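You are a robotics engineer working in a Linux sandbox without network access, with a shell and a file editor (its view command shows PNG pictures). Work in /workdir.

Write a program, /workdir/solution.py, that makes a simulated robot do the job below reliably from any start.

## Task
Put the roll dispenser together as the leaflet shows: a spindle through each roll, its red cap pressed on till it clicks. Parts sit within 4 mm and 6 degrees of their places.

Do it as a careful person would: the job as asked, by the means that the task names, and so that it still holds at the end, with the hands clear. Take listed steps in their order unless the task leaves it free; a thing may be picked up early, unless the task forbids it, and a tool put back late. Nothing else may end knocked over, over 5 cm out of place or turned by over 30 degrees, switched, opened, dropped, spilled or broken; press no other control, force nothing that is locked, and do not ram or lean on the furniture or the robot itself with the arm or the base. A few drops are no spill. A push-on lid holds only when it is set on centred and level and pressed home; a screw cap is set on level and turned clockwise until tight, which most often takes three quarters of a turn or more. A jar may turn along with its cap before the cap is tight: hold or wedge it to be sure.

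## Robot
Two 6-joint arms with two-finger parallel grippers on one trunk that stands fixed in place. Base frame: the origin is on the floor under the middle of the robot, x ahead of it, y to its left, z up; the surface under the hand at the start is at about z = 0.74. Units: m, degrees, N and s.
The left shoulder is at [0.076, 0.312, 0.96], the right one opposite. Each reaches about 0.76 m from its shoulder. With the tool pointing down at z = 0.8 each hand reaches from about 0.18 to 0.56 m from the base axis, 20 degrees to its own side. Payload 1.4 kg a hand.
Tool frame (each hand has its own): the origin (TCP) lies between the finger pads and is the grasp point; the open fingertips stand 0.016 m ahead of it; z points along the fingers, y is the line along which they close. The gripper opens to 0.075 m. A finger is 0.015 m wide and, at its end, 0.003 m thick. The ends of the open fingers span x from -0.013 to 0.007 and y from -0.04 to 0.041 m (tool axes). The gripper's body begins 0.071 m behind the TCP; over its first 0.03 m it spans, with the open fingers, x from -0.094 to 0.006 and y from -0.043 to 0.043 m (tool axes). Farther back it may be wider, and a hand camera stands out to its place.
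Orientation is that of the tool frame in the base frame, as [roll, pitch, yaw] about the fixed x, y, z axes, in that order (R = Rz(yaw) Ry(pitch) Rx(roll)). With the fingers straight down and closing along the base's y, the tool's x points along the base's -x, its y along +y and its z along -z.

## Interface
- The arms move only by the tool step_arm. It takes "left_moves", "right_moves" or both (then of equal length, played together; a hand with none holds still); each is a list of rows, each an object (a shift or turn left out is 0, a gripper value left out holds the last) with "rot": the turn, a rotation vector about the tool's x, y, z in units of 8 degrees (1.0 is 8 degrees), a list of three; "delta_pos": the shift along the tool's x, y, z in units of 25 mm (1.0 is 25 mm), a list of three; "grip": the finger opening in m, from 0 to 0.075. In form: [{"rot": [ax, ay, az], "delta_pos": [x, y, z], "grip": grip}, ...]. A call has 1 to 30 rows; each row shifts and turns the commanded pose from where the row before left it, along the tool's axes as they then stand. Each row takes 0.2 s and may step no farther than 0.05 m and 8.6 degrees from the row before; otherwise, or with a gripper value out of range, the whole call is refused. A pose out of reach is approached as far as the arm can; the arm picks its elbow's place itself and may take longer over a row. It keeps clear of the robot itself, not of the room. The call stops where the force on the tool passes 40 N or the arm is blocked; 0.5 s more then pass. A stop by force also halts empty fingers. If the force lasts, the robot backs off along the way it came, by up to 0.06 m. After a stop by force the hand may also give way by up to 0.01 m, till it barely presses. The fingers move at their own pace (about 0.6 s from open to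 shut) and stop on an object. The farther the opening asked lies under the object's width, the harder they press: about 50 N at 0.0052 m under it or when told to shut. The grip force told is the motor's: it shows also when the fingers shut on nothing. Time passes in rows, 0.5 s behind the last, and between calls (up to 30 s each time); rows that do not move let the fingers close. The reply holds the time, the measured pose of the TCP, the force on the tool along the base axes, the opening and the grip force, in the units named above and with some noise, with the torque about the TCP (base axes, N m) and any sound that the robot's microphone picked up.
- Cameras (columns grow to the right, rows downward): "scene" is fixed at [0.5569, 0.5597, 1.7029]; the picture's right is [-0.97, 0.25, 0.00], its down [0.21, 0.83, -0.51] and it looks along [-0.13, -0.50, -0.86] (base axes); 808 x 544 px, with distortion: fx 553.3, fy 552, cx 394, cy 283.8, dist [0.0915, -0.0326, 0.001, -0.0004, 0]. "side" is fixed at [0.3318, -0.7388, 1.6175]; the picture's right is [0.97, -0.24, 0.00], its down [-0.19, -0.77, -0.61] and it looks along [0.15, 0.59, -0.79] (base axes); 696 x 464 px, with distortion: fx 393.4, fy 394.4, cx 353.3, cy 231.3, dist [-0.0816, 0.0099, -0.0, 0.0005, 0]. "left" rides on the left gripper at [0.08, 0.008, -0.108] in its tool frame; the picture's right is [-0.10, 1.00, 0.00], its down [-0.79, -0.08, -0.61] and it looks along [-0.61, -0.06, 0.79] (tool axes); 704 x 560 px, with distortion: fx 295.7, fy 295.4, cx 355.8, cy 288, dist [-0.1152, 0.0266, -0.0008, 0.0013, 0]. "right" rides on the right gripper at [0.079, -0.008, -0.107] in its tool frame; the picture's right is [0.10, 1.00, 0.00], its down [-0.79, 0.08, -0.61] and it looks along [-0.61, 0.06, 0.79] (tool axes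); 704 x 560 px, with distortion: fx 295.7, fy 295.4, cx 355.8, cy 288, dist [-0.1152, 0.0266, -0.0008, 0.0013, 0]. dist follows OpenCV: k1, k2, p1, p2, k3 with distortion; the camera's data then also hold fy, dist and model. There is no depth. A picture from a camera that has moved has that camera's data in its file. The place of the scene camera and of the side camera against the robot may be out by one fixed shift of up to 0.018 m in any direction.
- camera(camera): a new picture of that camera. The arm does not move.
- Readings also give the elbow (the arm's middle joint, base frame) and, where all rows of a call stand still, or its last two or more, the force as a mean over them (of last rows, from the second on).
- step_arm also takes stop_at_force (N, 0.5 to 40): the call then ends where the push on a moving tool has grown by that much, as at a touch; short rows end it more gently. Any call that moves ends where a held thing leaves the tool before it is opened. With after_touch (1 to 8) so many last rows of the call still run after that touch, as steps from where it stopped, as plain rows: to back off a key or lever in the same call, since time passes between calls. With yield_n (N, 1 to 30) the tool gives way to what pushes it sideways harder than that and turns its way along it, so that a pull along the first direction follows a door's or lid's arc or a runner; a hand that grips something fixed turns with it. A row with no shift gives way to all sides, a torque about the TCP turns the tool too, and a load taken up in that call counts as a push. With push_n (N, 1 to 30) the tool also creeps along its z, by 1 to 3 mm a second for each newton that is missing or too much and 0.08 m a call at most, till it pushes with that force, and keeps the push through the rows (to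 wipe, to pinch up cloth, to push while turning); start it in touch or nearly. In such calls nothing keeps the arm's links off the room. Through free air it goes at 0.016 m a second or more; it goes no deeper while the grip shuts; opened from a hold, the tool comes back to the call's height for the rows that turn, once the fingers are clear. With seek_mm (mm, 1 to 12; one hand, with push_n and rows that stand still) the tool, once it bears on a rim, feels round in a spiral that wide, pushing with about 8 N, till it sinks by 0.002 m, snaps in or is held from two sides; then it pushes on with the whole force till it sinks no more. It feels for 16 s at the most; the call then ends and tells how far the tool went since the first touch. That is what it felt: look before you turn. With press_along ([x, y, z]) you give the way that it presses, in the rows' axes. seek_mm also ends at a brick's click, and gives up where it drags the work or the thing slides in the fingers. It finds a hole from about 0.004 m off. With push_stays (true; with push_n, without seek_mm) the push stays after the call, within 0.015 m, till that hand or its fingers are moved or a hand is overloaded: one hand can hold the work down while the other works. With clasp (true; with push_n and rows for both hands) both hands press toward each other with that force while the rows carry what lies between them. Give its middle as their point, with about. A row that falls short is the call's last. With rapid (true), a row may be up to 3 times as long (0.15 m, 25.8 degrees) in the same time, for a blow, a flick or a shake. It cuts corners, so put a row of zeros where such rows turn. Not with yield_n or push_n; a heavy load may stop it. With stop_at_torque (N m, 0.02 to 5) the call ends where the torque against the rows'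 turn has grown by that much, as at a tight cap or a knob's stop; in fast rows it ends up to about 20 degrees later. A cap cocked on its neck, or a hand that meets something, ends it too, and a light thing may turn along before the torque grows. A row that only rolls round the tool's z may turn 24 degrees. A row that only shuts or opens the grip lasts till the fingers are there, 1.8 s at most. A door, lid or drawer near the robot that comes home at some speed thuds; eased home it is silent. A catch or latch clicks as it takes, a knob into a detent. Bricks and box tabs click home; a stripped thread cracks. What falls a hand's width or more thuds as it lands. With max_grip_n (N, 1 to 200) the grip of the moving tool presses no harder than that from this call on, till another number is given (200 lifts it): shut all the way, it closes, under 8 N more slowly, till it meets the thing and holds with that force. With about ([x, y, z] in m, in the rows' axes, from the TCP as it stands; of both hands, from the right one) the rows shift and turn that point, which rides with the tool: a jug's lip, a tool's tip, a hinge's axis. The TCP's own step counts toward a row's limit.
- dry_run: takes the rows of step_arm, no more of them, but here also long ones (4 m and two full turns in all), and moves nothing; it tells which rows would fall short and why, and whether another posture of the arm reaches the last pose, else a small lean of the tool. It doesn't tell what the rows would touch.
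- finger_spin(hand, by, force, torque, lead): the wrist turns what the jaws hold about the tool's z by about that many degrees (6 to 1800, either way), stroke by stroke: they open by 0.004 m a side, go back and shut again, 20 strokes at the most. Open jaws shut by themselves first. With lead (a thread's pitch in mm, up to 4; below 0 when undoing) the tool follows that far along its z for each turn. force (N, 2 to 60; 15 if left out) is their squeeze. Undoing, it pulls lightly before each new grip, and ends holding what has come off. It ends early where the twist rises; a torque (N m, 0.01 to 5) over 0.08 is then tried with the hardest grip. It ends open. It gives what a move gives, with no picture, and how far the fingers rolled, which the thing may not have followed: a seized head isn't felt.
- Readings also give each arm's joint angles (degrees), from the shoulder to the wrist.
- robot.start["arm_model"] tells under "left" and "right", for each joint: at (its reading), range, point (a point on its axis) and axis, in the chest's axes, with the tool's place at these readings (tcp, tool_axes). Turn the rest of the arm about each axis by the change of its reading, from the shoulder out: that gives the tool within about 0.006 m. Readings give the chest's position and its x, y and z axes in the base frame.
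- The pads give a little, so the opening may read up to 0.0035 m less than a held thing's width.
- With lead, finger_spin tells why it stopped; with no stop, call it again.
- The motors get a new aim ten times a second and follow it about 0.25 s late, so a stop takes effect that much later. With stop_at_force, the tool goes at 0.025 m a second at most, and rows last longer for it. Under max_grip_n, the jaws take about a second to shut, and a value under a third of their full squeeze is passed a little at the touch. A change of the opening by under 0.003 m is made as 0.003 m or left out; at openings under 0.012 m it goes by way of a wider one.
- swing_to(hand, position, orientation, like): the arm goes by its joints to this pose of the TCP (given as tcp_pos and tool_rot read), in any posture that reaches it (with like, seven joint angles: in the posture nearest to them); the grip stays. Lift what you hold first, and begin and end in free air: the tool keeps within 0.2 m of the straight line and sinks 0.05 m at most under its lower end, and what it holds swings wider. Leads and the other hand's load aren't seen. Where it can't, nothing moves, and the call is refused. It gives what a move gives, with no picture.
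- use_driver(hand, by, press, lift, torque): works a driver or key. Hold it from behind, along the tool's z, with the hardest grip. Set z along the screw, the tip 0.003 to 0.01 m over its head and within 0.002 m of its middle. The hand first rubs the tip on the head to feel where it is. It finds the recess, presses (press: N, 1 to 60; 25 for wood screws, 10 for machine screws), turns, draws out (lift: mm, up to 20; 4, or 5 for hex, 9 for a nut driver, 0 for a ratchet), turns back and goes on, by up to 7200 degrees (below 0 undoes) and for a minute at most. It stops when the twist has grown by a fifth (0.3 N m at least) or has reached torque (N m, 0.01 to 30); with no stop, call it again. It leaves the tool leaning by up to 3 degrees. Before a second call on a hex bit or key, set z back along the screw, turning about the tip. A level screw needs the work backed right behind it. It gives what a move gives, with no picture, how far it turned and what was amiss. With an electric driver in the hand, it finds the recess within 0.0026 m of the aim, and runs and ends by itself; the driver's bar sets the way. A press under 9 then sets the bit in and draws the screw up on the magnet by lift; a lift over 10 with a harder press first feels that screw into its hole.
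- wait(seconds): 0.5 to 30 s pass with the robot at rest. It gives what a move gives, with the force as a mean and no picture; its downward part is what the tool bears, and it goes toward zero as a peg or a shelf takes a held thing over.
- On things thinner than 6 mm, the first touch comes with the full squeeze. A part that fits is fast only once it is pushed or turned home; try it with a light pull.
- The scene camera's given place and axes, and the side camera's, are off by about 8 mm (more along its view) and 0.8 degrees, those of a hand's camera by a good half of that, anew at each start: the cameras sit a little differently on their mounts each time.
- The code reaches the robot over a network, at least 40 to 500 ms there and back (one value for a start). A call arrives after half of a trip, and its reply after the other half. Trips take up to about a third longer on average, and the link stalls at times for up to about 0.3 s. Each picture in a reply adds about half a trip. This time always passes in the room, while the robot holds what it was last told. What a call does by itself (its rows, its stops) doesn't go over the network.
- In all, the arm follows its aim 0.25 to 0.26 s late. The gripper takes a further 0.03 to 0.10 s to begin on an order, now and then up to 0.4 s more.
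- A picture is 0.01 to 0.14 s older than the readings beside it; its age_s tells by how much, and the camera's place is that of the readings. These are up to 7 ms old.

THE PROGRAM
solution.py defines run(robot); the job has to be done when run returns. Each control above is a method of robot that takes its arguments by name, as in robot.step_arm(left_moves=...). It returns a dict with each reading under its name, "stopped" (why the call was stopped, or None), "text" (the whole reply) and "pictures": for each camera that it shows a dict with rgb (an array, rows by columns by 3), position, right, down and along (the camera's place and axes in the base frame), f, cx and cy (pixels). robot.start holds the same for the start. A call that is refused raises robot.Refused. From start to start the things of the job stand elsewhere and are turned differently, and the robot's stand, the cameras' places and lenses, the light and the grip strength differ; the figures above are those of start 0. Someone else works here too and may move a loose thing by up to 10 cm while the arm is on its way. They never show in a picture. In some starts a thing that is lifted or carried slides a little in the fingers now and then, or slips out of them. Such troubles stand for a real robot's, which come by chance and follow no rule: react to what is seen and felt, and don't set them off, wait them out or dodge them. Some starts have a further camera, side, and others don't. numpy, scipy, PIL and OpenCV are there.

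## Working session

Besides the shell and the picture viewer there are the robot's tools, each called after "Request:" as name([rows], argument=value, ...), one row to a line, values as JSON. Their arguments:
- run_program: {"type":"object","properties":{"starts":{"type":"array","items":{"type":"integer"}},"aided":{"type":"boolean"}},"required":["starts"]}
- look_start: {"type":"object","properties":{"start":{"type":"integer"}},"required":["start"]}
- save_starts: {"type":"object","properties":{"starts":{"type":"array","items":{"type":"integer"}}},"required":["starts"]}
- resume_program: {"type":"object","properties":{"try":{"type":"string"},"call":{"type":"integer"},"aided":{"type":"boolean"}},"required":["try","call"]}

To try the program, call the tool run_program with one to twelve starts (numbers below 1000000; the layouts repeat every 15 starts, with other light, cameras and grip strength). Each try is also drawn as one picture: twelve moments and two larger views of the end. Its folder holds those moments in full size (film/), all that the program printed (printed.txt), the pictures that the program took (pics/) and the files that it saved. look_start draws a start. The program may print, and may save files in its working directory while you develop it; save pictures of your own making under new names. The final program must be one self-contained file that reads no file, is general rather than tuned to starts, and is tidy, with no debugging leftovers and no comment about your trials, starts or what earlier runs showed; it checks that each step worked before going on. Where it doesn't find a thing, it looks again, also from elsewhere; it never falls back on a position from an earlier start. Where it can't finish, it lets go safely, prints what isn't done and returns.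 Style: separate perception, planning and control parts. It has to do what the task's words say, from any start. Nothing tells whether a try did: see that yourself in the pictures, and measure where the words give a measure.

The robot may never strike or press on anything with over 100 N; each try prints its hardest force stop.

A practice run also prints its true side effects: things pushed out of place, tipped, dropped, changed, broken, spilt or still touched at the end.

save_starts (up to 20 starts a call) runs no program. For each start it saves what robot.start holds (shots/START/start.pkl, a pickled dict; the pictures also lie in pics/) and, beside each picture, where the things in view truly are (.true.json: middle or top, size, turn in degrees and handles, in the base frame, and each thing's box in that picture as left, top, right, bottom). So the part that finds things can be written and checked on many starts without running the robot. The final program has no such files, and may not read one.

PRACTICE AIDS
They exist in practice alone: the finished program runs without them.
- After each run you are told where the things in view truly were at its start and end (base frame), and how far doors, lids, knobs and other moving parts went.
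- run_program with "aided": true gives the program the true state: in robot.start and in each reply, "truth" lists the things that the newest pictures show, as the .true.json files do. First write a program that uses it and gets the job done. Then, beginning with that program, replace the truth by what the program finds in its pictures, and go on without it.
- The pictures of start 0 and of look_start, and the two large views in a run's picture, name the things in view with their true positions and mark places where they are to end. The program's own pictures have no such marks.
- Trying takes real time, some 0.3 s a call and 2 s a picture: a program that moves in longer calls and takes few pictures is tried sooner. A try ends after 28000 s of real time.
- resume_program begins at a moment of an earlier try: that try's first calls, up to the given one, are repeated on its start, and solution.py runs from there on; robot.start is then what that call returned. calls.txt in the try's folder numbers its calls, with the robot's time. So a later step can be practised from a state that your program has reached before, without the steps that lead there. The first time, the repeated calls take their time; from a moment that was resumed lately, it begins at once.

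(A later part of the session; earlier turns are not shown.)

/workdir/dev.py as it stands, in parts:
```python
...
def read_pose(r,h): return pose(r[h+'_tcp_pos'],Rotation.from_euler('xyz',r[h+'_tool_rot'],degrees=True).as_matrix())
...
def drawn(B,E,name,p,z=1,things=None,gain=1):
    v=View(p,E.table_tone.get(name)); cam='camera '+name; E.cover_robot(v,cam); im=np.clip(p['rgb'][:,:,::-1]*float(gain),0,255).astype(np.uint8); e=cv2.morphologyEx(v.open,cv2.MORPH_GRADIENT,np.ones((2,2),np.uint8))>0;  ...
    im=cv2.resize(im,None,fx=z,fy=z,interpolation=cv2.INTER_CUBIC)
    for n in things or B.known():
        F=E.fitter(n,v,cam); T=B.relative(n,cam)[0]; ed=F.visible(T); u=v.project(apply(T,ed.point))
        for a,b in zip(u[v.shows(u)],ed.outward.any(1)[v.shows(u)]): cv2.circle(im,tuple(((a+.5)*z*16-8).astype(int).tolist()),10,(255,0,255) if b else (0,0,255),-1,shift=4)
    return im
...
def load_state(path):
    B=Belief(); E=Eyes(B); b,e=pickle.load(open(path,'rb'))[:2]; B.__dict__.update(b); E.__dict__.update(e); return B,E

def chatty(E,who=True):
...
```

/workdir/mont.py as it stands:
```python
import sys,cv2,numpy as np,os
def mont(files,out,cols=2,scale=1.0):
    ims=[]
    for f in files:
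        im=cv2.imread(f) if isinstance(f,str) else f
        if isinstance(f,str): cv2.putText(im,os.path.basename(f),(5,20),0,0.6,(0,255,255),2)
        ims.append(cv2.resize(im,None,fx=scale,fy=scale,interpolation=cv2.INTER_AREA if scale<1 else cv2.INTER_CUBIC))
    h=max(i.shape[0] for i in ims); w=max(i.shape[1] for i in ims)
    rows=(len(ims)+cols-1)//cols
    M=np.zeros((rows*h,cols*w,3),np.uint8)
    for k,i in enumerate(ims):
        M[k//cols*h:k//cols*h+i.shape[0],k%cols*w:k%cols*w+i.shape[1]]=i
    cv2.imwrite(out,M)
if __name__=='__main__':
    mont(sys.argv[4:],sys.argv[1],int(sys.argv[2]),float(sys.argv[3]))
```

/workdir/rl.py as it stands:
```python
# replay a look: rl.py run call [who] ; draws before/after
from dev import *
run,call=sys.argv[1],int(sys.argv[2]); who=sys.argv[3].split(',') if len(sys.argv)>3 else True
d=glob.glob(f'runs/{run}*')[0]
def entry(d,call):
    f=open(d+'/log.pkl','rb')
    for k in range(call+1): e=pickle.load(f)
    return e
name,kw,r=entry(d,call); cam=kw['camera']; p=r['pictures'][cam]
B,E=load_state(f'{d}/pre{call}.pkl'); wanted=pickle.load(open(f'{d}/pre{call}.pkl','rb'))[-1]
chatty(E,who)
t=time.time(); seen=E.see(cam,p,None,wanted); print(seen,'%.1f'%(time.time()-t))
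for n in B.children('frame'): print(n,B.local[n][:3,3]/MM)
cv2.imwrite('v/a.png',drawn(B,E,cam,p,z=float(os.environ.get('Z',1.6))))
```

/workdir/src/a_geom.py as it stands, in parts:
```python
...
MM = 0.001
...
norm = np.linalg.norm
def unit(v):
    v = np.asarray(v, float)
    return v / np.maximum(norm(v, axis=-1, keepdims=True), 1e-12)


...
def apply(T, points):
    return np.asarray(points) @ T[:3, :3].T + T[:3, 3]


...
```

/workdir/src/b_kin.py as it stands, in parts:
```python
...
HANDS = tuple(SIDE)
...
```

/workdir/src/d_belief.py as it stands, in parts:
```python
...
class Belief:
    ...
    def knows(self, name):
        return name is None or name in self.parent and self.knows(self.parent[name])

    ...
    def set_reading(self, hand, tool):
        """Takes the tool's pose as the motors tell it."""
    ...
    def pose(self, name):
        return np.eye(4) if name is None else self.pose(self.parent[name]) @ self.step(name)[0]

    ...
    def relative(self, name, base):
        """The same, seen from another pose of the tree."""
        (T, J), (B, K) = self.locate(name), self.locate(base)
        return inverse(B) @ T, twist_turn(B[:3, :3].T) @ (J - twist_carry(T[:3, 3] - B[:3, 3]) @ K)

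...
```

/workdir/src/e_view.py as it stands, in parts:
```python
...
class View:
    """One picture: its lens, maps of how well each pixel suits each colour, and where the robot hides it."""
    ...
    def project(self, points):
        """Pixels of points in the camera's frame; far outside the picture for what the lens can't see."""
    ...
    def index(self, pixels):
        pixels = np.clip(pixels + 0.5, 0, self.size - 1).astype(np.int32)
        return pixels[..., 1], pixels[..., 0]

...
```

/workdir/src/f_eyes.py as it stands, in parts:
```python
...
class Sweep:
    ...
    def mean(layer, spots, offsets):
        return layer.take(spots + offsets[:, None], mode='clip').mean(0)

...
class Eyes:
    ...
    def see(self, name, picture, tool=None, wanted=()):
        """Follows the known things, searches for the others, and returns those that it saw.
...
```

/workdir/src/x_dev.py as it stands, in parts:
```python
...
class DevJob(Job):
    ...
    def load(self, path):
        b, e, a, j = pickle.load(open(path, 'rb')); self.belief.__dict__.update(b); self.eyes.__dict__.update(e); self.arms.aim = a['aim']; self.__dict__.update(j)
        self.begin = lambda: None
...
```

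View /workdir/v/a.png

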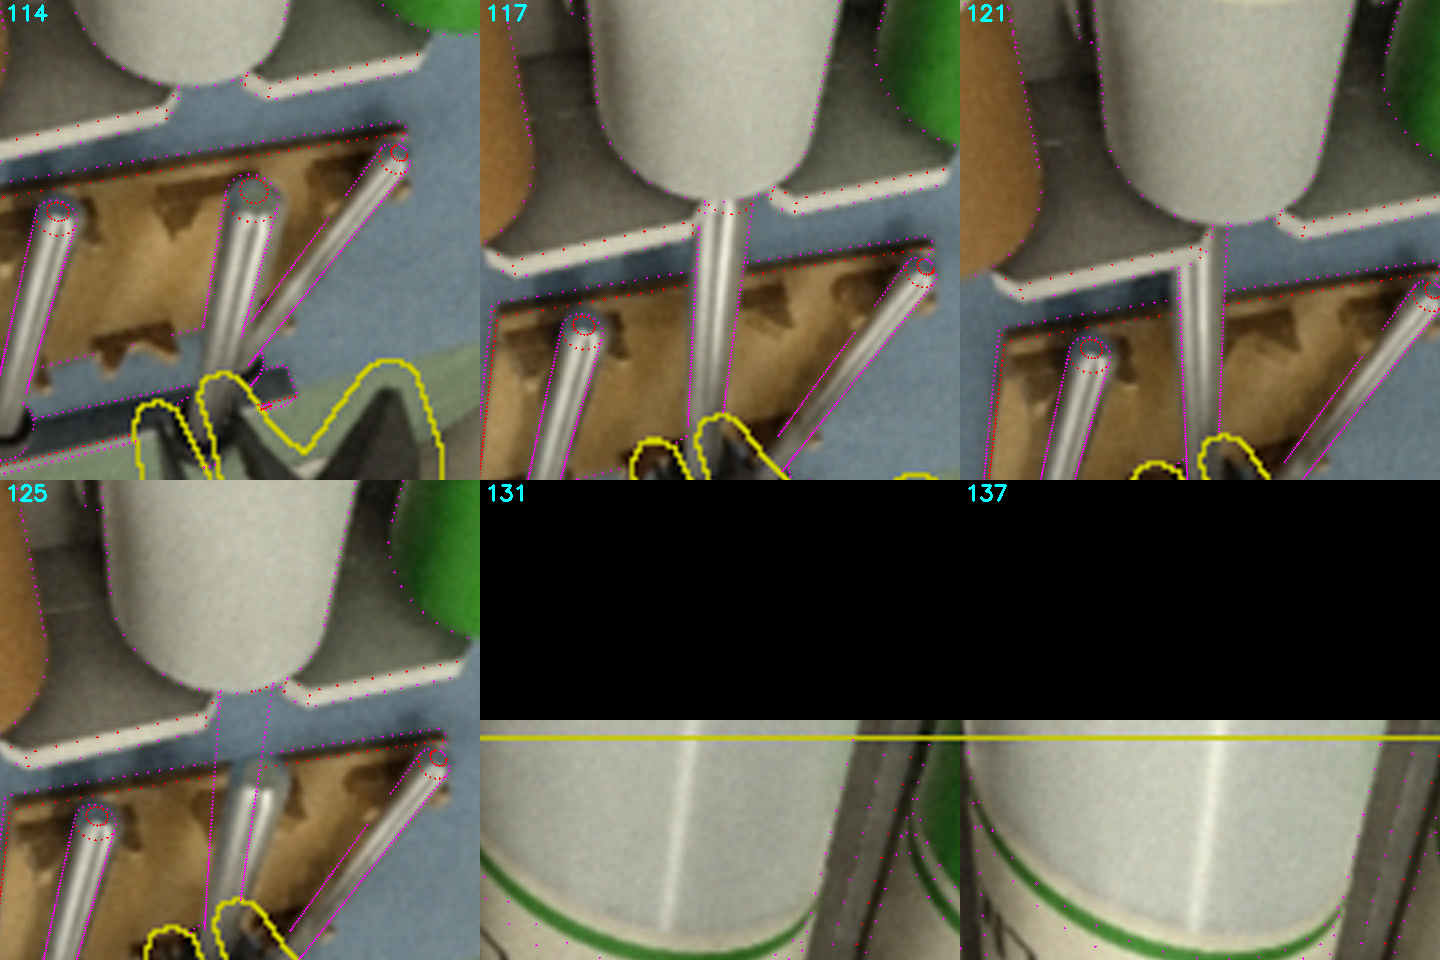

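```bash
cd /workdir; cat > t16.py <<'EOF'
# extracts spindle look sequences into seq.pkl
from dev import *
import re
out=[]
for d in sorted(glob.glob('runs/01*')):
    lines=open(d+'/trace.txt').read().split('\n'); seqs=[]; cur=None
    for l in lines:
        if l.startswith('===='): cur=[] if 'fit_spindle' in l else None; seqs.append(cur)
        m=re.match(r'(\d+) LOOK left by (line_up|pass_wall)',l)
        if m and cur is not None: cur.append(int(m[1]))
    seqs=[s for s in seqs if s]
    f=open(d+'/log.pkl','rb'); k=-1
    for s in seqs:
        L=[]
        while k<s[-1]:
            e=pickle.load(f); k+=1
            if k>=s[0]: L.append((k,e))
        out.append((d,s,L))
pickle.dump(out,open('seq.pkl','wb')); print(len(out))
EOF
python3 t16.py; cat > t17.py <<'EOF'
from dev import *
S=pickle.load(open('seq.pkl','rb')); errs=[]
sel=sys.argv[1:] 
for n,(d,s,L) in enumerate(S):
    if sel and str(n) not in sel: continue
    B,E=load_state(f'{d}/pre{s[0]}.pkl'); name=B.load('right'); row=[]
    if sel: chatty(E,[name])
    for k,(call,kw,r) in L:
        if call!='camera':
            for h in HANDS: B.set_reading(h,read_pose(r,h)); B.opening[h]=r[h+'_width']
            continue
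        seen=E.see(kw['camera'],r['pictures'][kw['camera']])
        F=[t for t in r['truth'] if t['name']=='dispenser frame']; sp=[t for t in r['truth'] if t['name']=='spindle']
        if not F or not sp or not B.knows(name): continue
        rel=B.pose(name)[:3,3]-apply(B.pose('frame'),(0,0,.029))
        t=min(sp,key=lambda t:norm(t['centre']-B.pose(name)[:3,3])); e=(rel-(np.array(t['centre'])-F[0]['centre']))@B.pose('frame')[:3,:3]/MM
        x=B.relative(name,'frame')[0][0,3]; eye=B.relative('camera left','frame')[0][:3,3]/MM
        if x>.2:
            row.append('%d%s(%.0f %.1f %.1f)'%(k,'' if name in seen else '?',*e))
            if len(row)<3: errs.append(e)
    print(n,d[5:],'eye',eye.round(),' '.join(row))
print('rms',np.sqrt((np.array(errs)**2).mean(0)),'max',np.abs(errs).max(0))
EOF
python3 t17.py
```

```text
25
0 010_start13 eye [-148.  -39.  176.] 91(5 -0.2 -1.0) 95(4 0.0 -0.3)
1 010_start13 eye [-148.  -39.  178.] 124(4 2.5 -1.7) 127(4 2.1 -0.6)
2 010_start13 eye [-148.  -41.  175.] 161(4 0.1 -1.2) 164(-2 0.3 -0.9) 169(-3 0.1 0.3)
3 010_start7 eye [-105.  -30.  234.] 103(2 -2.5 -0.5) 108(2 -3.0 1.4)
4 010_start7 eye [-105.  -32.  235.] 127(2 -2.9 2.4) 129(1 -3.2 2.6) 131(1 -3.2 2.3)
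5 010_start7 eye [-126.  -97.  176.] 154(4 -2.5 -1.6) 157(3 -2.7 -2.2)
6 011_start15 eye [-148.  -40.  177.] 114(1 1.4 -2.0) 117(1 3.2 -0.8) 121(-1 3.6 -3.5) 125(-1 6.7 -13.9)
7 011_start16 eye [-108.  -88.  208.] 88(-1 2.3 0.4) 92(-2 -0.4 -0.1) 95(0 2.4 0.4)
8 011_start16 eye [-146.  -41.  175.] 131(-1 -1.3 0.1) 136(1 0.4 -1.4)
9 011_start16 eye [-117.   18.  159.] 170(-3 -0.4 0.2) 172(-2 0.0 0.5) 176(-2 0.4 1.5)
10 011_start17 eye [-147.  -42.  175.] 87(-1 -0.1 0.0) 89(-1 -0.1 2.1) 94(-5 -0.3 -1.5)
11 011_start18 eye [-127.  -96.  176.] 100(-3 -3.9 0.4) 103(-1 -1.8 0.5)
12 011_start18 eye [-126.  -97.  174.] 125(1 -2.8 0.4) 128(1 -3.6 1.5) 132(2 -2.4 -8.3)
13 011_start19 eye [-110.  -88.  209.] 114(0 1.5 -0.9) 119(0 1.4 -0.1)
14 011_start19 eye [-129.  -95.  175.] 139(1 -0.0 -1.5) 144(1 0.1 -2.1)
15 011_start19 eye [-149.  -40.  179.] 178(2 -0.2 -1.0) 183(2 0.3 0.6)
16 011_start20 eye [-112.  118.  206.] 103(-0 -3.0 -1.1) 108(-1 -2.7 -2.0)
17 011_start20 eye [-128.  127.  173.] 139(4 -0.5 1.2) 144(3 0.2 3.6) 150(1 -3.3 -1.0)
18 011_start20 eye [-131.  126.  171.] 183(3 -1.6 10.3) 187(2 0.0 7.6) 190(3 -0.3 8.2) 196(-1 -0.4 6.3) 202(-1 -1.1 4.4) 208(-6 -2.9 2.6) 214(-8 -4.2 1.0)
19 011_start23 eye [-130.  -97.  177.] 151(1 -2.7 -0.5) 154(0 -2.8 1.1)
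20 011_start23 eye [-95. -80. 159.] 190(-2 -5.2 -0.1) 192(-3 -5.0 1.3) 194(-2 -4.3 0.8)
21 011_start23 eye [-95. -81. 158.] 214(1 -3.9 -0.5) 217(2 -4.6 -0.9)
22 011_start25 eye [-129.  -95.  177.] 107(1 4.3 -0.1) 111(1 4.1 0.3)
23 011_start25 eye [-127.  -96.  176.] 134(0 2.2 -0.2) 137(0 2.3 -0.3)
24 011_start25 eye [-127.  -96.  176.] 155(2 2.9 -1.4) 160(2 2.8 -1.0)
rms [2.19 2.48 2.2 ] max [ 4.52  5.24 10.25]
```

```bash
cd /workdir; cat > t18.py <<'EOF'
from dev import *
S=pickle.load(open('seq.pkl','rb')); ims=[]; which=int(sys.argv[1]); sel=sys.argv[2:]
for n,(d,s,L) in enumerate(S):
    if sel and str(n) not in sel: continue
    B,E=load_state(f'{d}/pre{s[0]}.pkl'); name=B.load('right')
    for k,(call,kw,r) in L:
        if call!='camera':
            for h in HANDS: B.set_reading(h,read_pose(r,h)); B.opening[h]=r[h+'_width']
            continue
        p=r['pictures'][kw['camera']]; seen=E.see(kw['camera'],p)
        if k==s[which]:
            v=View(p,E.table_tone['left']); T=B.relative(name,'camera left')[0]; u=v.project(apply(T,[(-.105,0,0)]))[0]; W,z=36,5
            im=drawn(B,E,'left',p,z=z,things=[name,'frame']); x,y=(u*z).astype(int); c=im[max(y-W*z,0):y+W*z,x-W*z:x+W*z].copy(); cv2.putText(c,'%d %d%s'%(n,k,'' if name in seen else '?'),(5,20),0,.7,(255,255,0),2); ims.append(cv2.resize(c,(2*W*z,)*2))
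            if os.environ.get('T'):
                P=v.project(apply(T,[(-.08,0,0),(-.07,0,0)])); nn=unit((P[1]-P[0])[::-1]*(1,-1)); px=P[0]+np.arange(-9,10)[:,None]*nn
                rgb=cv2.GaussianBlur(p['rgb'].astype(np.float32),(0,0),1.0)[v.index(px)]; r_,g,b=np.log(rgb+4).T
                print(n); print(((np.c_[r_-b,r_+b-2*g,(r_+g+b)/3]-v.table_tone).T*100).round().astype(int))
            break
mont(ims,'v/a.png',4,1.0)
EOF
T=1 python3 t18.py 1 1 3 6 8 10 12 13 17 18 20 22 24
```

```text
1
[[ 74  54  42  36  33  32  32  32  32  31  31  33  39  49  61  73  82  88  91]
 [ -6  -1   2   3   3   3   3   2   2   2   3   2   1  -2  -5 -10 -14 -16 -18]
 [-79 -55 -29  -1  22  34  34  27  29  37  41  31  14  -1  -7  -8 -11 -15 -19]]
3
[[ -3   3  12  22  29  33  34  33  31  30  30  32  35  34  30  21  13   6   3]
 [  0   1   3   3   2   1   1   2   2   1   1   1   0   0   0   1   1   2   1]
 [-43 -42 -40 -35 -27 -15  -5   9  31  48  49  34  15   3  -3  -5  -6  -5  -7]]
6
[[ 13  17  22  27  30  31  32  32  32  32  33  35  39  45  53  70  81  88  92]
 [  7   5   3   2   2   2   3   2   2   2   2   1   0  -2  -4  -9 -13 -15 -15]
 [-62 -51 -31  -4  21  36  36  31  34  44  46  34  15  -2 -17 -25 -32 -38 -44]]
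8
[[  2   2   4  11  19  26  28  27  26  26  27  27  27  27  26  23  17   9   3]
 [  0   0   1   3   5   5   3   2   2   1   1   1   1   2   2   2   2   1   1]
 [  3   1  -5 -16 -19  -6  16  37  45  45  38  34  34  33  25  12   1  -2  -1]]
10
[[ 0  4 12 22 29 32 34 35 35 35 36 39 41 39 31 19  9  3  2]
 [ 0  1  1  2  2  2  1  1  2  2  1  0 -2 -1  0  1  1  1  1]
 [-3 -5 -3  9 27 39 36 29 35 42 36 19  4 -4 -5 -3 -1  0  1]]
12
[[  5  10  15  18  18  21  26  29  30  31  33  34  33  32  32  36  43  57  80]
 [  1   2   3   5   6   4   1   1   2   2   2   2   2   2   2   2   0  -3  -7]
 [-27 -32 -40 -47 -48 -43 -28  -5  15  26  25  21  26  35  34  19 -10 -51 -91]]
13
[[ 19  26  31  33  34  35  35  35  33  32  33  36  40  44  51  63  78  92 100]
 [  1   1   1   1   2   2   2   2   3   3   3   1   0  -2  -4  -7 -12 -17 -20]
 [-18  -6   8  18  24  23  19  25  43  55  53  36  15  -1 -10 -17 -23 -28 -30]]
17
[[ 95  79  56  40  32  29  28  28  30  32  32  30  26  21  17  18  15  17  14]
 [-21 -13  -4   0   2   2   3   2   1   0   0   0   1   2   2   2   3   3   3]
 [-39 -35 -15   8  25  42  54  53  35  16   5  -1  -6 -11 -20 -32 -43 -45 -38]]
18
[[  0   5  12  20  25  28  28  27  27  29  32  34  35  34  31  26  20  12   3]
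 [  0   0   1   1   1   1   1   2   2   1   0  -1  -2  -2  -2  -1   0   0   0]
 [  0   3  10  20  26  29  40  57  60  49  32  17   7   3   0  -2  -6 -11 -16]]
20
[[ 42  36  32  32  31  31  30  30  30  31  31  31  30  29  30  29  21  14   9]
 [  3   4   4   3   2   2   1   1   1   1   1   2   2   2   2   1   0   1   1]
 [-39 -33 -28 -18  -4  15  34  39  33  29  20  22  32  35  24  10   2   4   5]]
22
[[ 14  25  30  32  32  33  33  34  33  33  32  32  33  38  46  56  69  76  80]
 [  1   1   1   2   2   1   1   1   1   1   2   1   1  -1  -2  -4  -8 -11 -13]
 [-22  -5  16  33  36  42  40  28  22  26  39  39  29   9   1   0   1   5   6]]
24
[[  5   6   6  12  13  16  23  28  29  31  32  32  32  33  34  34  31  24  24]
 [  3   3   3   4   5   6   5   4   4   3   2   2   1   1   2   2   2   3   3]
 [-13 -16 -20 -32 -34 -28 -11  13  18  35  41  38  34  33  27  13   0  -3  -5]]
```

View /workdir/v/a.png

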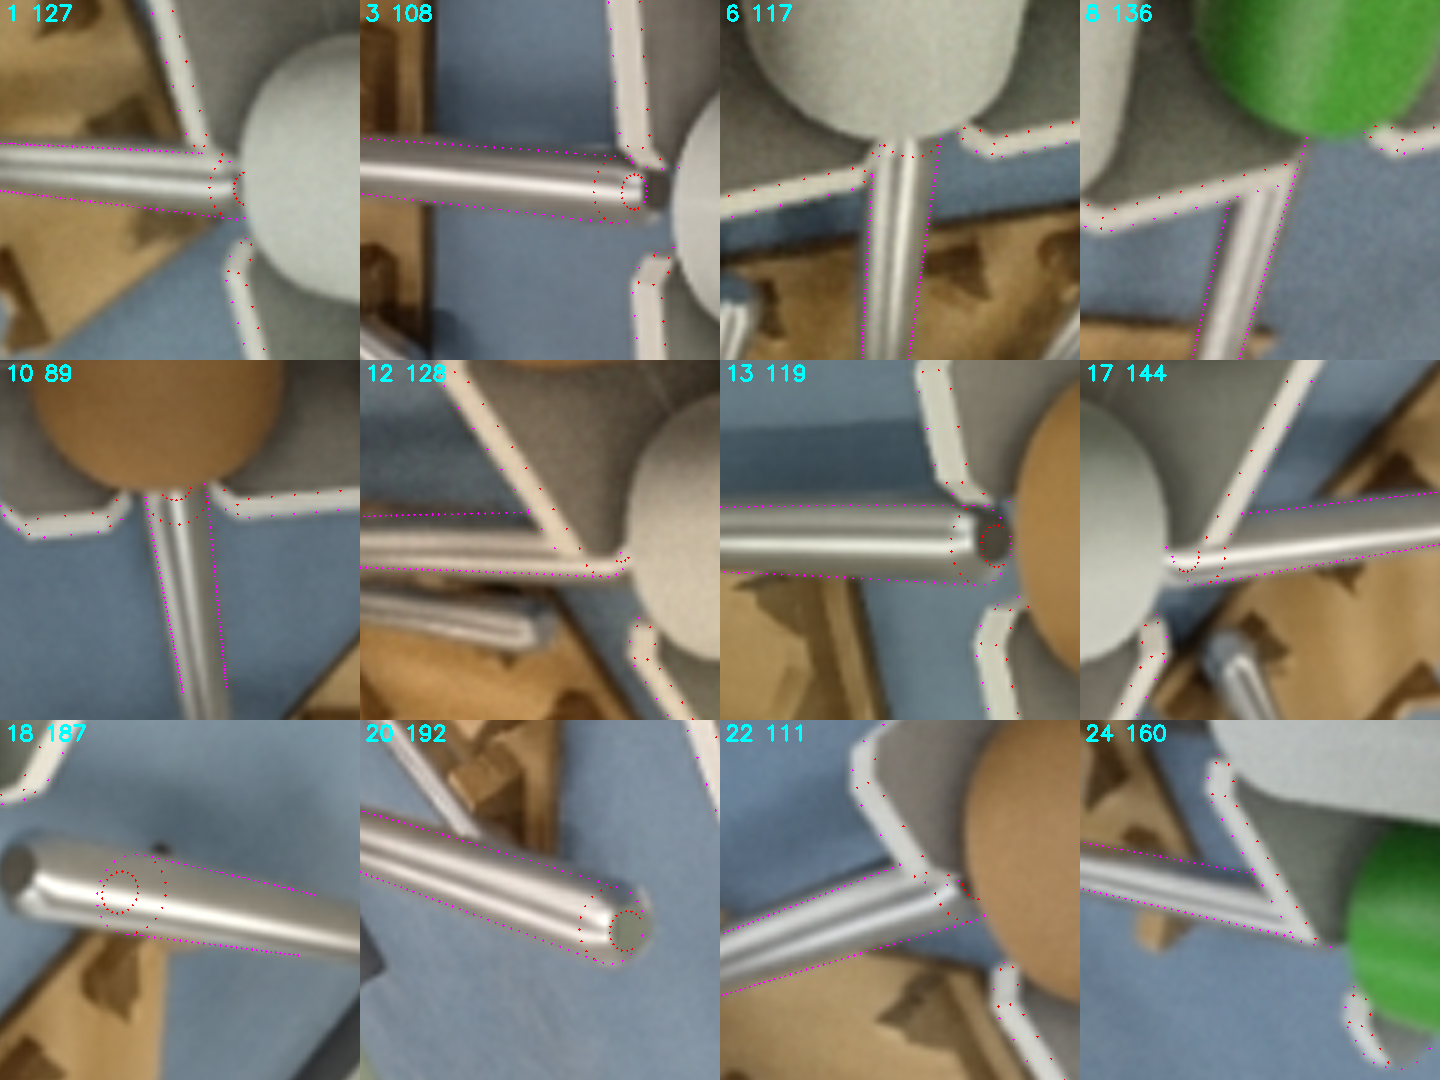

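```bash
cd /workdir; cat tr.py; python3 tr.py 011_start17 2>&1 | tail -42 | head -16 | cut -c1-260; tail -5 runs/011_start18/printed.txt; tail -3 runs/011_start18/calls.txt; dmesg 2>/dev/null | tail -5; for d in runs/01*; do echo $d $(grep -c "push_in>pass_wall>line" $d/trace.txt) $(grep "push_in>pass_wall>line" $d/trace.txt | grep -c "frame \[-"); done; Z=1.3 python3 rl.py 011_start17 94 "spindle 1,frame,brown roll"
```

```text
# true poses relative to the frame at each look (only changes are printed)
from dev import *
d=glob.glob(f'runs/{sys.argv[1]}*')[0]
f=open(d+'/log.pkl','rb'); k=-1; last={}; F=None
while 1:
    try: name,kw,r=pickle.load(f); k+=1
    except EOFError: break
    if name!='camera' or not r.get('truth'): continue
    TR=[t for t in r['truth'] if 'centre' in t]; out=[]
    for t in TR:
        if t['name']=='dispenser frame':
            G=flat_pose(*t['centre'][:2],TABLE,t['yaw']*DEG)
            if F is None or norm(G-F)>0.0008: out.append('frame %.1f %.1f %.1f'%(*(G[:2,3]/MM),t['yaw']))
            F=G
    if F is None: continue
    for t in TR:
        if t['name'] not in KIND or t['name'] in('dispenser frame','spindle rest'): continue
        p=apply(inverse(F),t['centre'])/MM
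        if abs(p[0])>135 or abs(p[1])>104 or p[2]>42: continue
        key=(t['name'],int(np.argmin(np.abs(np.array(CRADLES)/MM-p[1]))))
        if key not in last or norm(last[key]-p)>1.3: out.append('%s%d %s'%(key[0][:5],key[1],p.round(1))); last[key]=p
    if out: print(k,kw['camera'][:2],' | '.join(out))
3 sc frame 553.0 -29.0 -92.0
31 ri frame 366.0 41.0 -83.0
48 le food 0 [ 0.3 76.5 36. ]
62 le cling1 [ 0.8 15.  36. ]
76 le bakin2 [  1.7 -43.5  36. ]
94 le frame 366.0 46.0 -85.0
102 ri frame 370.0 203.0 -92.0 | bakin2 [ -5.5 -44.2  36. ]
159 sc cling1 [-0.6 16.  36. ]
218 sc food 0 [ 1.4 75.1 36. ]
Trying again: the left hand did not get hold of the brown roll
  call 240
Trying again: the left hand did not get hold of the brown roll
  call 259
Trying again: the frame cannot be slid to its site
280 621.7 s step_arm
281 623.4 s step_arm
282 623.5 s camera
runs/010_start13 0 0
runs/010_start7 0 0
runs/011_start15 3 1
runs/011_start16 1 1
runs/011_start17 1 0
runs/011_start18 1 0
runs/011_start19 0 0
runs/011_start20 5 0
runs/011_start23 1 1
runs/011_start25 0 0
    frame left sd1.2 294 m0.60 c0.80 e92 sh0.27 surp 23.9 [358.35  44.4  739.09]
    brown roll left sd1.3 192 m0.64 c0.62 e76 sh0.63 surp 21.1 [316.71  38.14 773.6 ]
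    brown roll left sd1.1 191 m0.72 c0.68 e102 sh0.62 surp 40.9 [316.36  39.03 774.77]
    frame left sd0.8 300 m0.66 c0.70 e127 sh0.28 surp 21.6 [359.41  43.87 739.61]
    spindle 1 left sd3.0 107 m0.97 c0.97 e102 sh0.60 surp 6.5 [ 343.76 -218.24  775.21]
    brown roll left sd5.1 191 m0.95 c0.68 e172 sh0.62 surp 65.3 [316.69  41.22 776.44]
{'spindle 3', 'green roll', 'rest', 'spindle 2', 'white roll', 'brown roll', 'frame', 'spindle 1', 'leaflet'} 1.1
green roll [-1.14 77.03 35.66]
white roll [ 1.53 15.52 35.84]
brown roll [ -1.92 -43.12  35.74]
```

View /workdir/v/a.png

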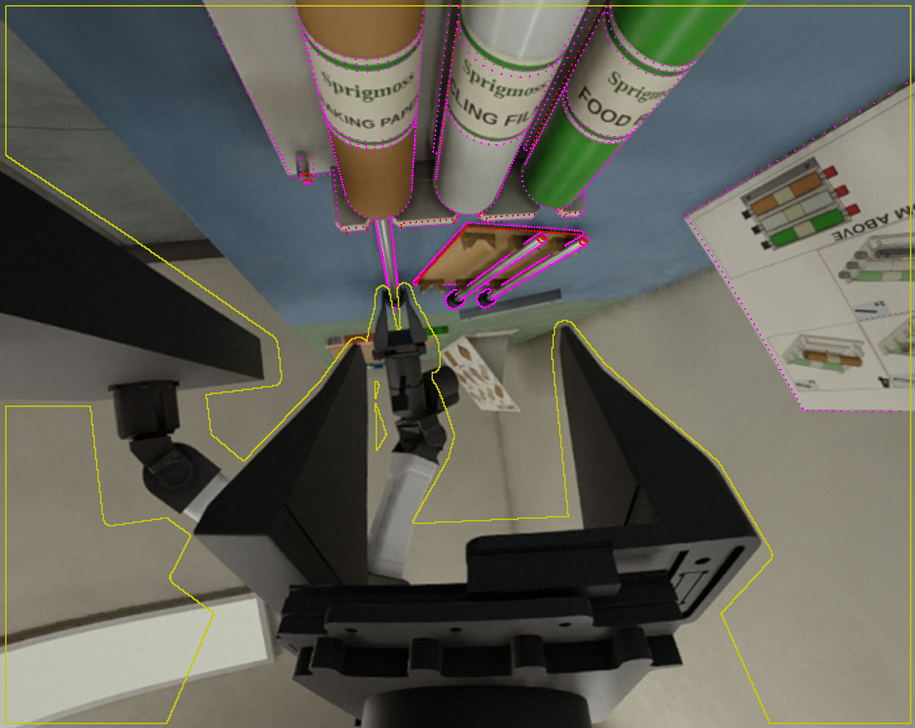

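```bash
cd /workdir; sed -n 166,200p runs/011_start25/trace.txt | cut -c1-250; echo; grep -n "====\|TROUBLE\|END" runs/011_start20/trace.txt | cut -c1-150;  grep -n "====\|TROUBLE\|END" runs/011_start23/trace.txt | cut -c1-150
```

```text
  157 t289 settle_load>settle>line R n1 at[433 -48 824] F[-2  0 -2] w26.7 lead[-1  0  0  0  1  0] push0 on frame [125.3  77.2  71.9] [369.2  77.1  79. ]  
  158 t290 settle_load>settle>line R n1 at[433 -49 824] F[2 0 0] w26.7 lead[0 0 0 0 1 0] push0 on frame [126.   77.5  71.5] [369.9  77.   78.6]  
  159 t292 push_in>slide>line R n4 at[434 -48 790] F[-1 -1  0] w26.7 lead[0 0 0 0 1 0] push0 on frame [124.6  77.5  40.6] [368.5  77.6  45.2]  
160 LOOK left by pass_wall 1.9s frame:1,1,0/0 rest:4,0,0/1 green:0,1,0/1 white:0,1,0/0 brown:0,-1,0/0 bar:8,2,0/0 s3:3,-1,-1/-155
  161 t295 settle_load>settle>line R n1 at[432 -49 788] F[0 0 0] w26.7 lead[0 0 0 0 1 0] push0 on frame [125.4  76.1  38.2] [369.3  76.1  43.2]  
  162 t297 pass_wall>slide>line R n8 at[432 -13 790] F[-2 -1  0] w26.7 lead[0 0 0 0 0 0] push0 on frame [90.2 73.8 39. ] [334.1  75.7  45.1]  
  163 t301 push_in>slide>line R n13 at[430 171 785] F[-3 -3  0] w26.9 lead[ 0  0  1 -1  0  0] push0 on frame [-94.5  74.   40.4] [149.5  74.8  40.6]  
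164 LOOK left by pass_wall 2.0s frame:0,1,0/0 rest:4,0,0/1 green:0,1,-1/1 white:0,1,1/0 brown:0,-1,0/0 s2:1,0,0/0
  165 t304 settle_load>settle>line R n1 at[431 169 782] F[1 2 0] w26.9 lead[ 0 -1  1  0  0  0] push0 on frame [-92.6  76.   37.6] [151.4  75.7  37.7]  
  166 t305 settle_load>settle>line R n1 at[431 169 782] F[0 0 0] w26.9 lead[ 0 -1  1  0  0  0] push0 on frame [-92.5  76.5  37.2] [151.5  76.   38.1]  
  167 t306 pass_wall>slide>line R n5 at[430 192 784] F[-5 -5  0] w26.9 lead[ 0 -1  1 -1  0  0] push0 on frame [-115.6   73.8   39.2] [128.4  75.4  39.8]  
  168 t308 push_in>slide>line R n3 at[429 205 781] F[-5 -8  3] w26.9 lead[ 0  0  1 -2  0 -1] push0 on frame [-128.6   73.    37.9] [115.4  74.3  36.6]  
  169 t309 fit_spindle>let_go>grip R n1 at[432 208 782] F[-2 -3  1] w41.9 lead[ 0 -1  2 -2  0 -1] push0   
  170 t311 let_go>back_off>line R n5 at[426 166 828] F[4 4 0] w41.9 lead[ 0 -1  0  0  0  0] push0   
171 LOOK right by confirm 2.7s frame:1,1,0/0 white:0,1,0/0 brown:0,-1,0/0 s1:0,-2,0/0 s2:1,-1,0/0 s3:1,0,-1/-180 c1:-2,6,0/0 ['LOST', 'green roll']
==== seat_roll(0,) after call 171 t311
172 LOOK scene by find 4.8s frame:1,2,0/0 rest:4,0,0/1 white:0,1,0/0 brown:0,0,0/0 bar:8,2,0/0 s1:-1,-1,0/1 s2:2,0,0/0 c1:-2,6,0/0 c2:-3,5,0/0 c3:-4,3,0/1 ['MISSED', 'green roll'] ['LOST', 'spindle 3']
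173 LOOK side by find 3.9s frame:1,1,0/0 rest:4,0,0/1 white:1,1,0/0 brown:1,0,0/0 s1:-1,-1,0/1 s2:2,0,0/0 c1:-2,5,0/0 c2:-3,5,0/0 c3:-4,3,0/1 ['MISSED', 'green roll']
  174 t327 go>park>travel R n16 at[ 272 -420  969] F[ 1 -1  1] w41.9 lead[0 0 0 0 0 0] push0   
  175 t329 look_at>go>travel L n5 at[400 398 937] F[ 2  1 -1] w74.5 lead[0 0 0 0 0 0] push0   
176 LOOK left by look_at 4.4s frame:1,2,0/0 rest:(396,1,740/-104) white:1,1,0/0 brown:1,0,0/0 bar:8,2,-1/0 s2:2,0,0/0 c1:-2,5,0/0 ['MISSED', 'green roll']
  177 t335 look_from_afar>park>travel L n5 at[274 418 970] F[1 0 1] w74.5 lead[1 0 0 0 0 0] push0   
178 LOOK scene by look_from_afar 4.7s frame:1,1,0/0 rest:(396,1,740/-104) white:1,1,0/0 brown:1,0,0/0 bar:8,1,-1/0 s1:-2,-1,0/1 s2:2,0,0/0 c1:-2,5,0/0 c2:-3,5,0/0 c3:-4,3,0/1
179 LOOK side by look_from_afar 5.1s frame:1,1,0/0 rest:(396,1,740/-104) white:1,1,0/0 brown:1,0,0/0 bar:8,2,-1/0 s1:-2,-1,0/1 c1:-2,5,0/0 c2:-3,5,0/0 c3:-4,3,0/1
  180 t347 survey>go>travel R n3 at[ 359 -360  948] F[-2  0 -1] w75.0 lead[ 0  0  0  0  0 -1] push0   
181 LOOK right by survey 2.6s rest:(396,1,740/-104) bar:8,2,-1/0
  182 t352 survey>go>travel R n6 at[ 398 -118  927] F[-2 -1 -1] w75.0 lead[0 0 0 0 0 0] push0   
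183 LOOK right by survey 4.4s frame:1,1,0/0 rest:4,0,0/1 bar:8,1,-1/0
  184 t358 survey>go>travel L n3 at[360 360 950] F[-2  0  0] w74.5 lead[0 0 0 0 0 0] push0   
185 LOOK left by survey 5.2s frame:1,1,0/0 rest:4,0,0/1 white:1,1,0/0 brown:1,0,0/0 bar:8,1,-1/0 s1:-1,-1,1/1 s2:2,0,0/0 c1:-2,5,0/0 c2:-3,5,0/0 c3:-4,3,0/1
  186 t365 go>park>travel R n8 at[ 269 -419  967] F[0 0 0] w75.0 lead[ 0  1 -1  1  0  1] push0   
  187 t367 survey>go>travel L n6 at[397 119 929] F[0 1 1] w74.5 lead[ 0  1 -1  0  0  0] push0   
188 LOOK left by survey 4.8s frame:1,1,0/0 rest:4,0,0/1 white:1,1,0/0 brown:1,0,0/0 bar:8,2,-1/0 s2:2,1,0/0 c1:-2,5,0/0
TROUBLE the green roll is nowhere to be seen ['attempt', 'method', 'seat_roll', 'fetch', 'take', 'approach', 'need', 'find']
  189 t373 clear_hands>empty_hand>exert L n1 at[395 119 929] F[0 1 1] w74.5 lead[ 0  1 -1  0  0  0] push0   

17:==== place_frame() after call 16 t34
18:==== place_frame() after call 16 t34
32:==== place_frame() after call 30 t82
47:==== seat_roll(0,) after call 44 t108
65:==== seat_roll(1,) after call 61 t134
81:==== seat_roll(2,) after call 76 t162
99:==== fit_spindle() after call 93 t193
127:==== centre_roll(2,) after call 120 t237
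139:==== fit_spindle() after call 131 t258
171:==== centre_roll(1,) after call 162 t309
182:==== fit_spindle() after call 172 t326
240:==== centre_roll(1,) after call 229 t407
253:==== fit_cap() after call 241 t429
290:==== fit_cap() after call 271 t472
326:==== fit_cap() after call 300 t512
420:TROUBLE the cap does not click on ['attempt', 'method', 'fit_cap']
434:==== fit_cap() after call 400 t658
515:==== fit_bar() after call 473 t764
549:==== inspect() after call 506 t817
557:END 513 leaflet:(722,-401,741/-76) frame:5,-7,1/-1 rest:1,-9,1/-1 green:6,-7,0/0 white:5,-7,1/0 brown:5,-7,0/-1 bar:5,-6,0/-1 s1:8,-19,0/179 s2:4,
17:==== place_frame() after call 16 t44
18:==== place_frame() after call 16 t44
32:==== place_frame() after call 29 t82
46:==== place_frame() after call 42 t106
47:TROUBLE the frame cannot be slid to its site ['attempt', 'method', 'place_frame']
53:==== place_frame() after call 47 t114
54:==== place_frame() after call 47 t114
72:==== place_frame() after call 65 t156
87:==== seat_roll(0,) after call 79 t182
105:==== seat_roll(1,) after call 96 t212
126:==== centre_roll(1,) after call 116 t242
136:==== seat_roll(2,) after call 125 t259
154:==== fit_spindle() after call 142 t286
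183:==== centre_roll(2,) after call 170 t334
195:==== fit_spindle() after call 181 t355
219:==== fit_spindle() after call 204 t398
245:==== fit_cap() after call 229 t439
286:==== centre_roll(0,) after call 262 t486
297:==== fit_cap() after call 272 t503
332:==== fit_cap() after call 301 t546
360:TROUBLE the right hand did not get hold of the spindle 1 ['attempt', 'method', 'fit_cap', 'hold_knob', 'close_in']
374:==== fit_cap() after call 341 t613
409:==== fit_bar() after call 371 t665
448:==== inspect() after call 409 t729
456:END 416 leaflet:(735,129,740/-80) frame:-3,-2,0/-1 rest:(432,-60,740/-122) green:-2,-3,0/-1 white:-2,-3,0/-1 brown:-3,-2,0/-1 bar:-3,-2,0/-1 s1:-3
```

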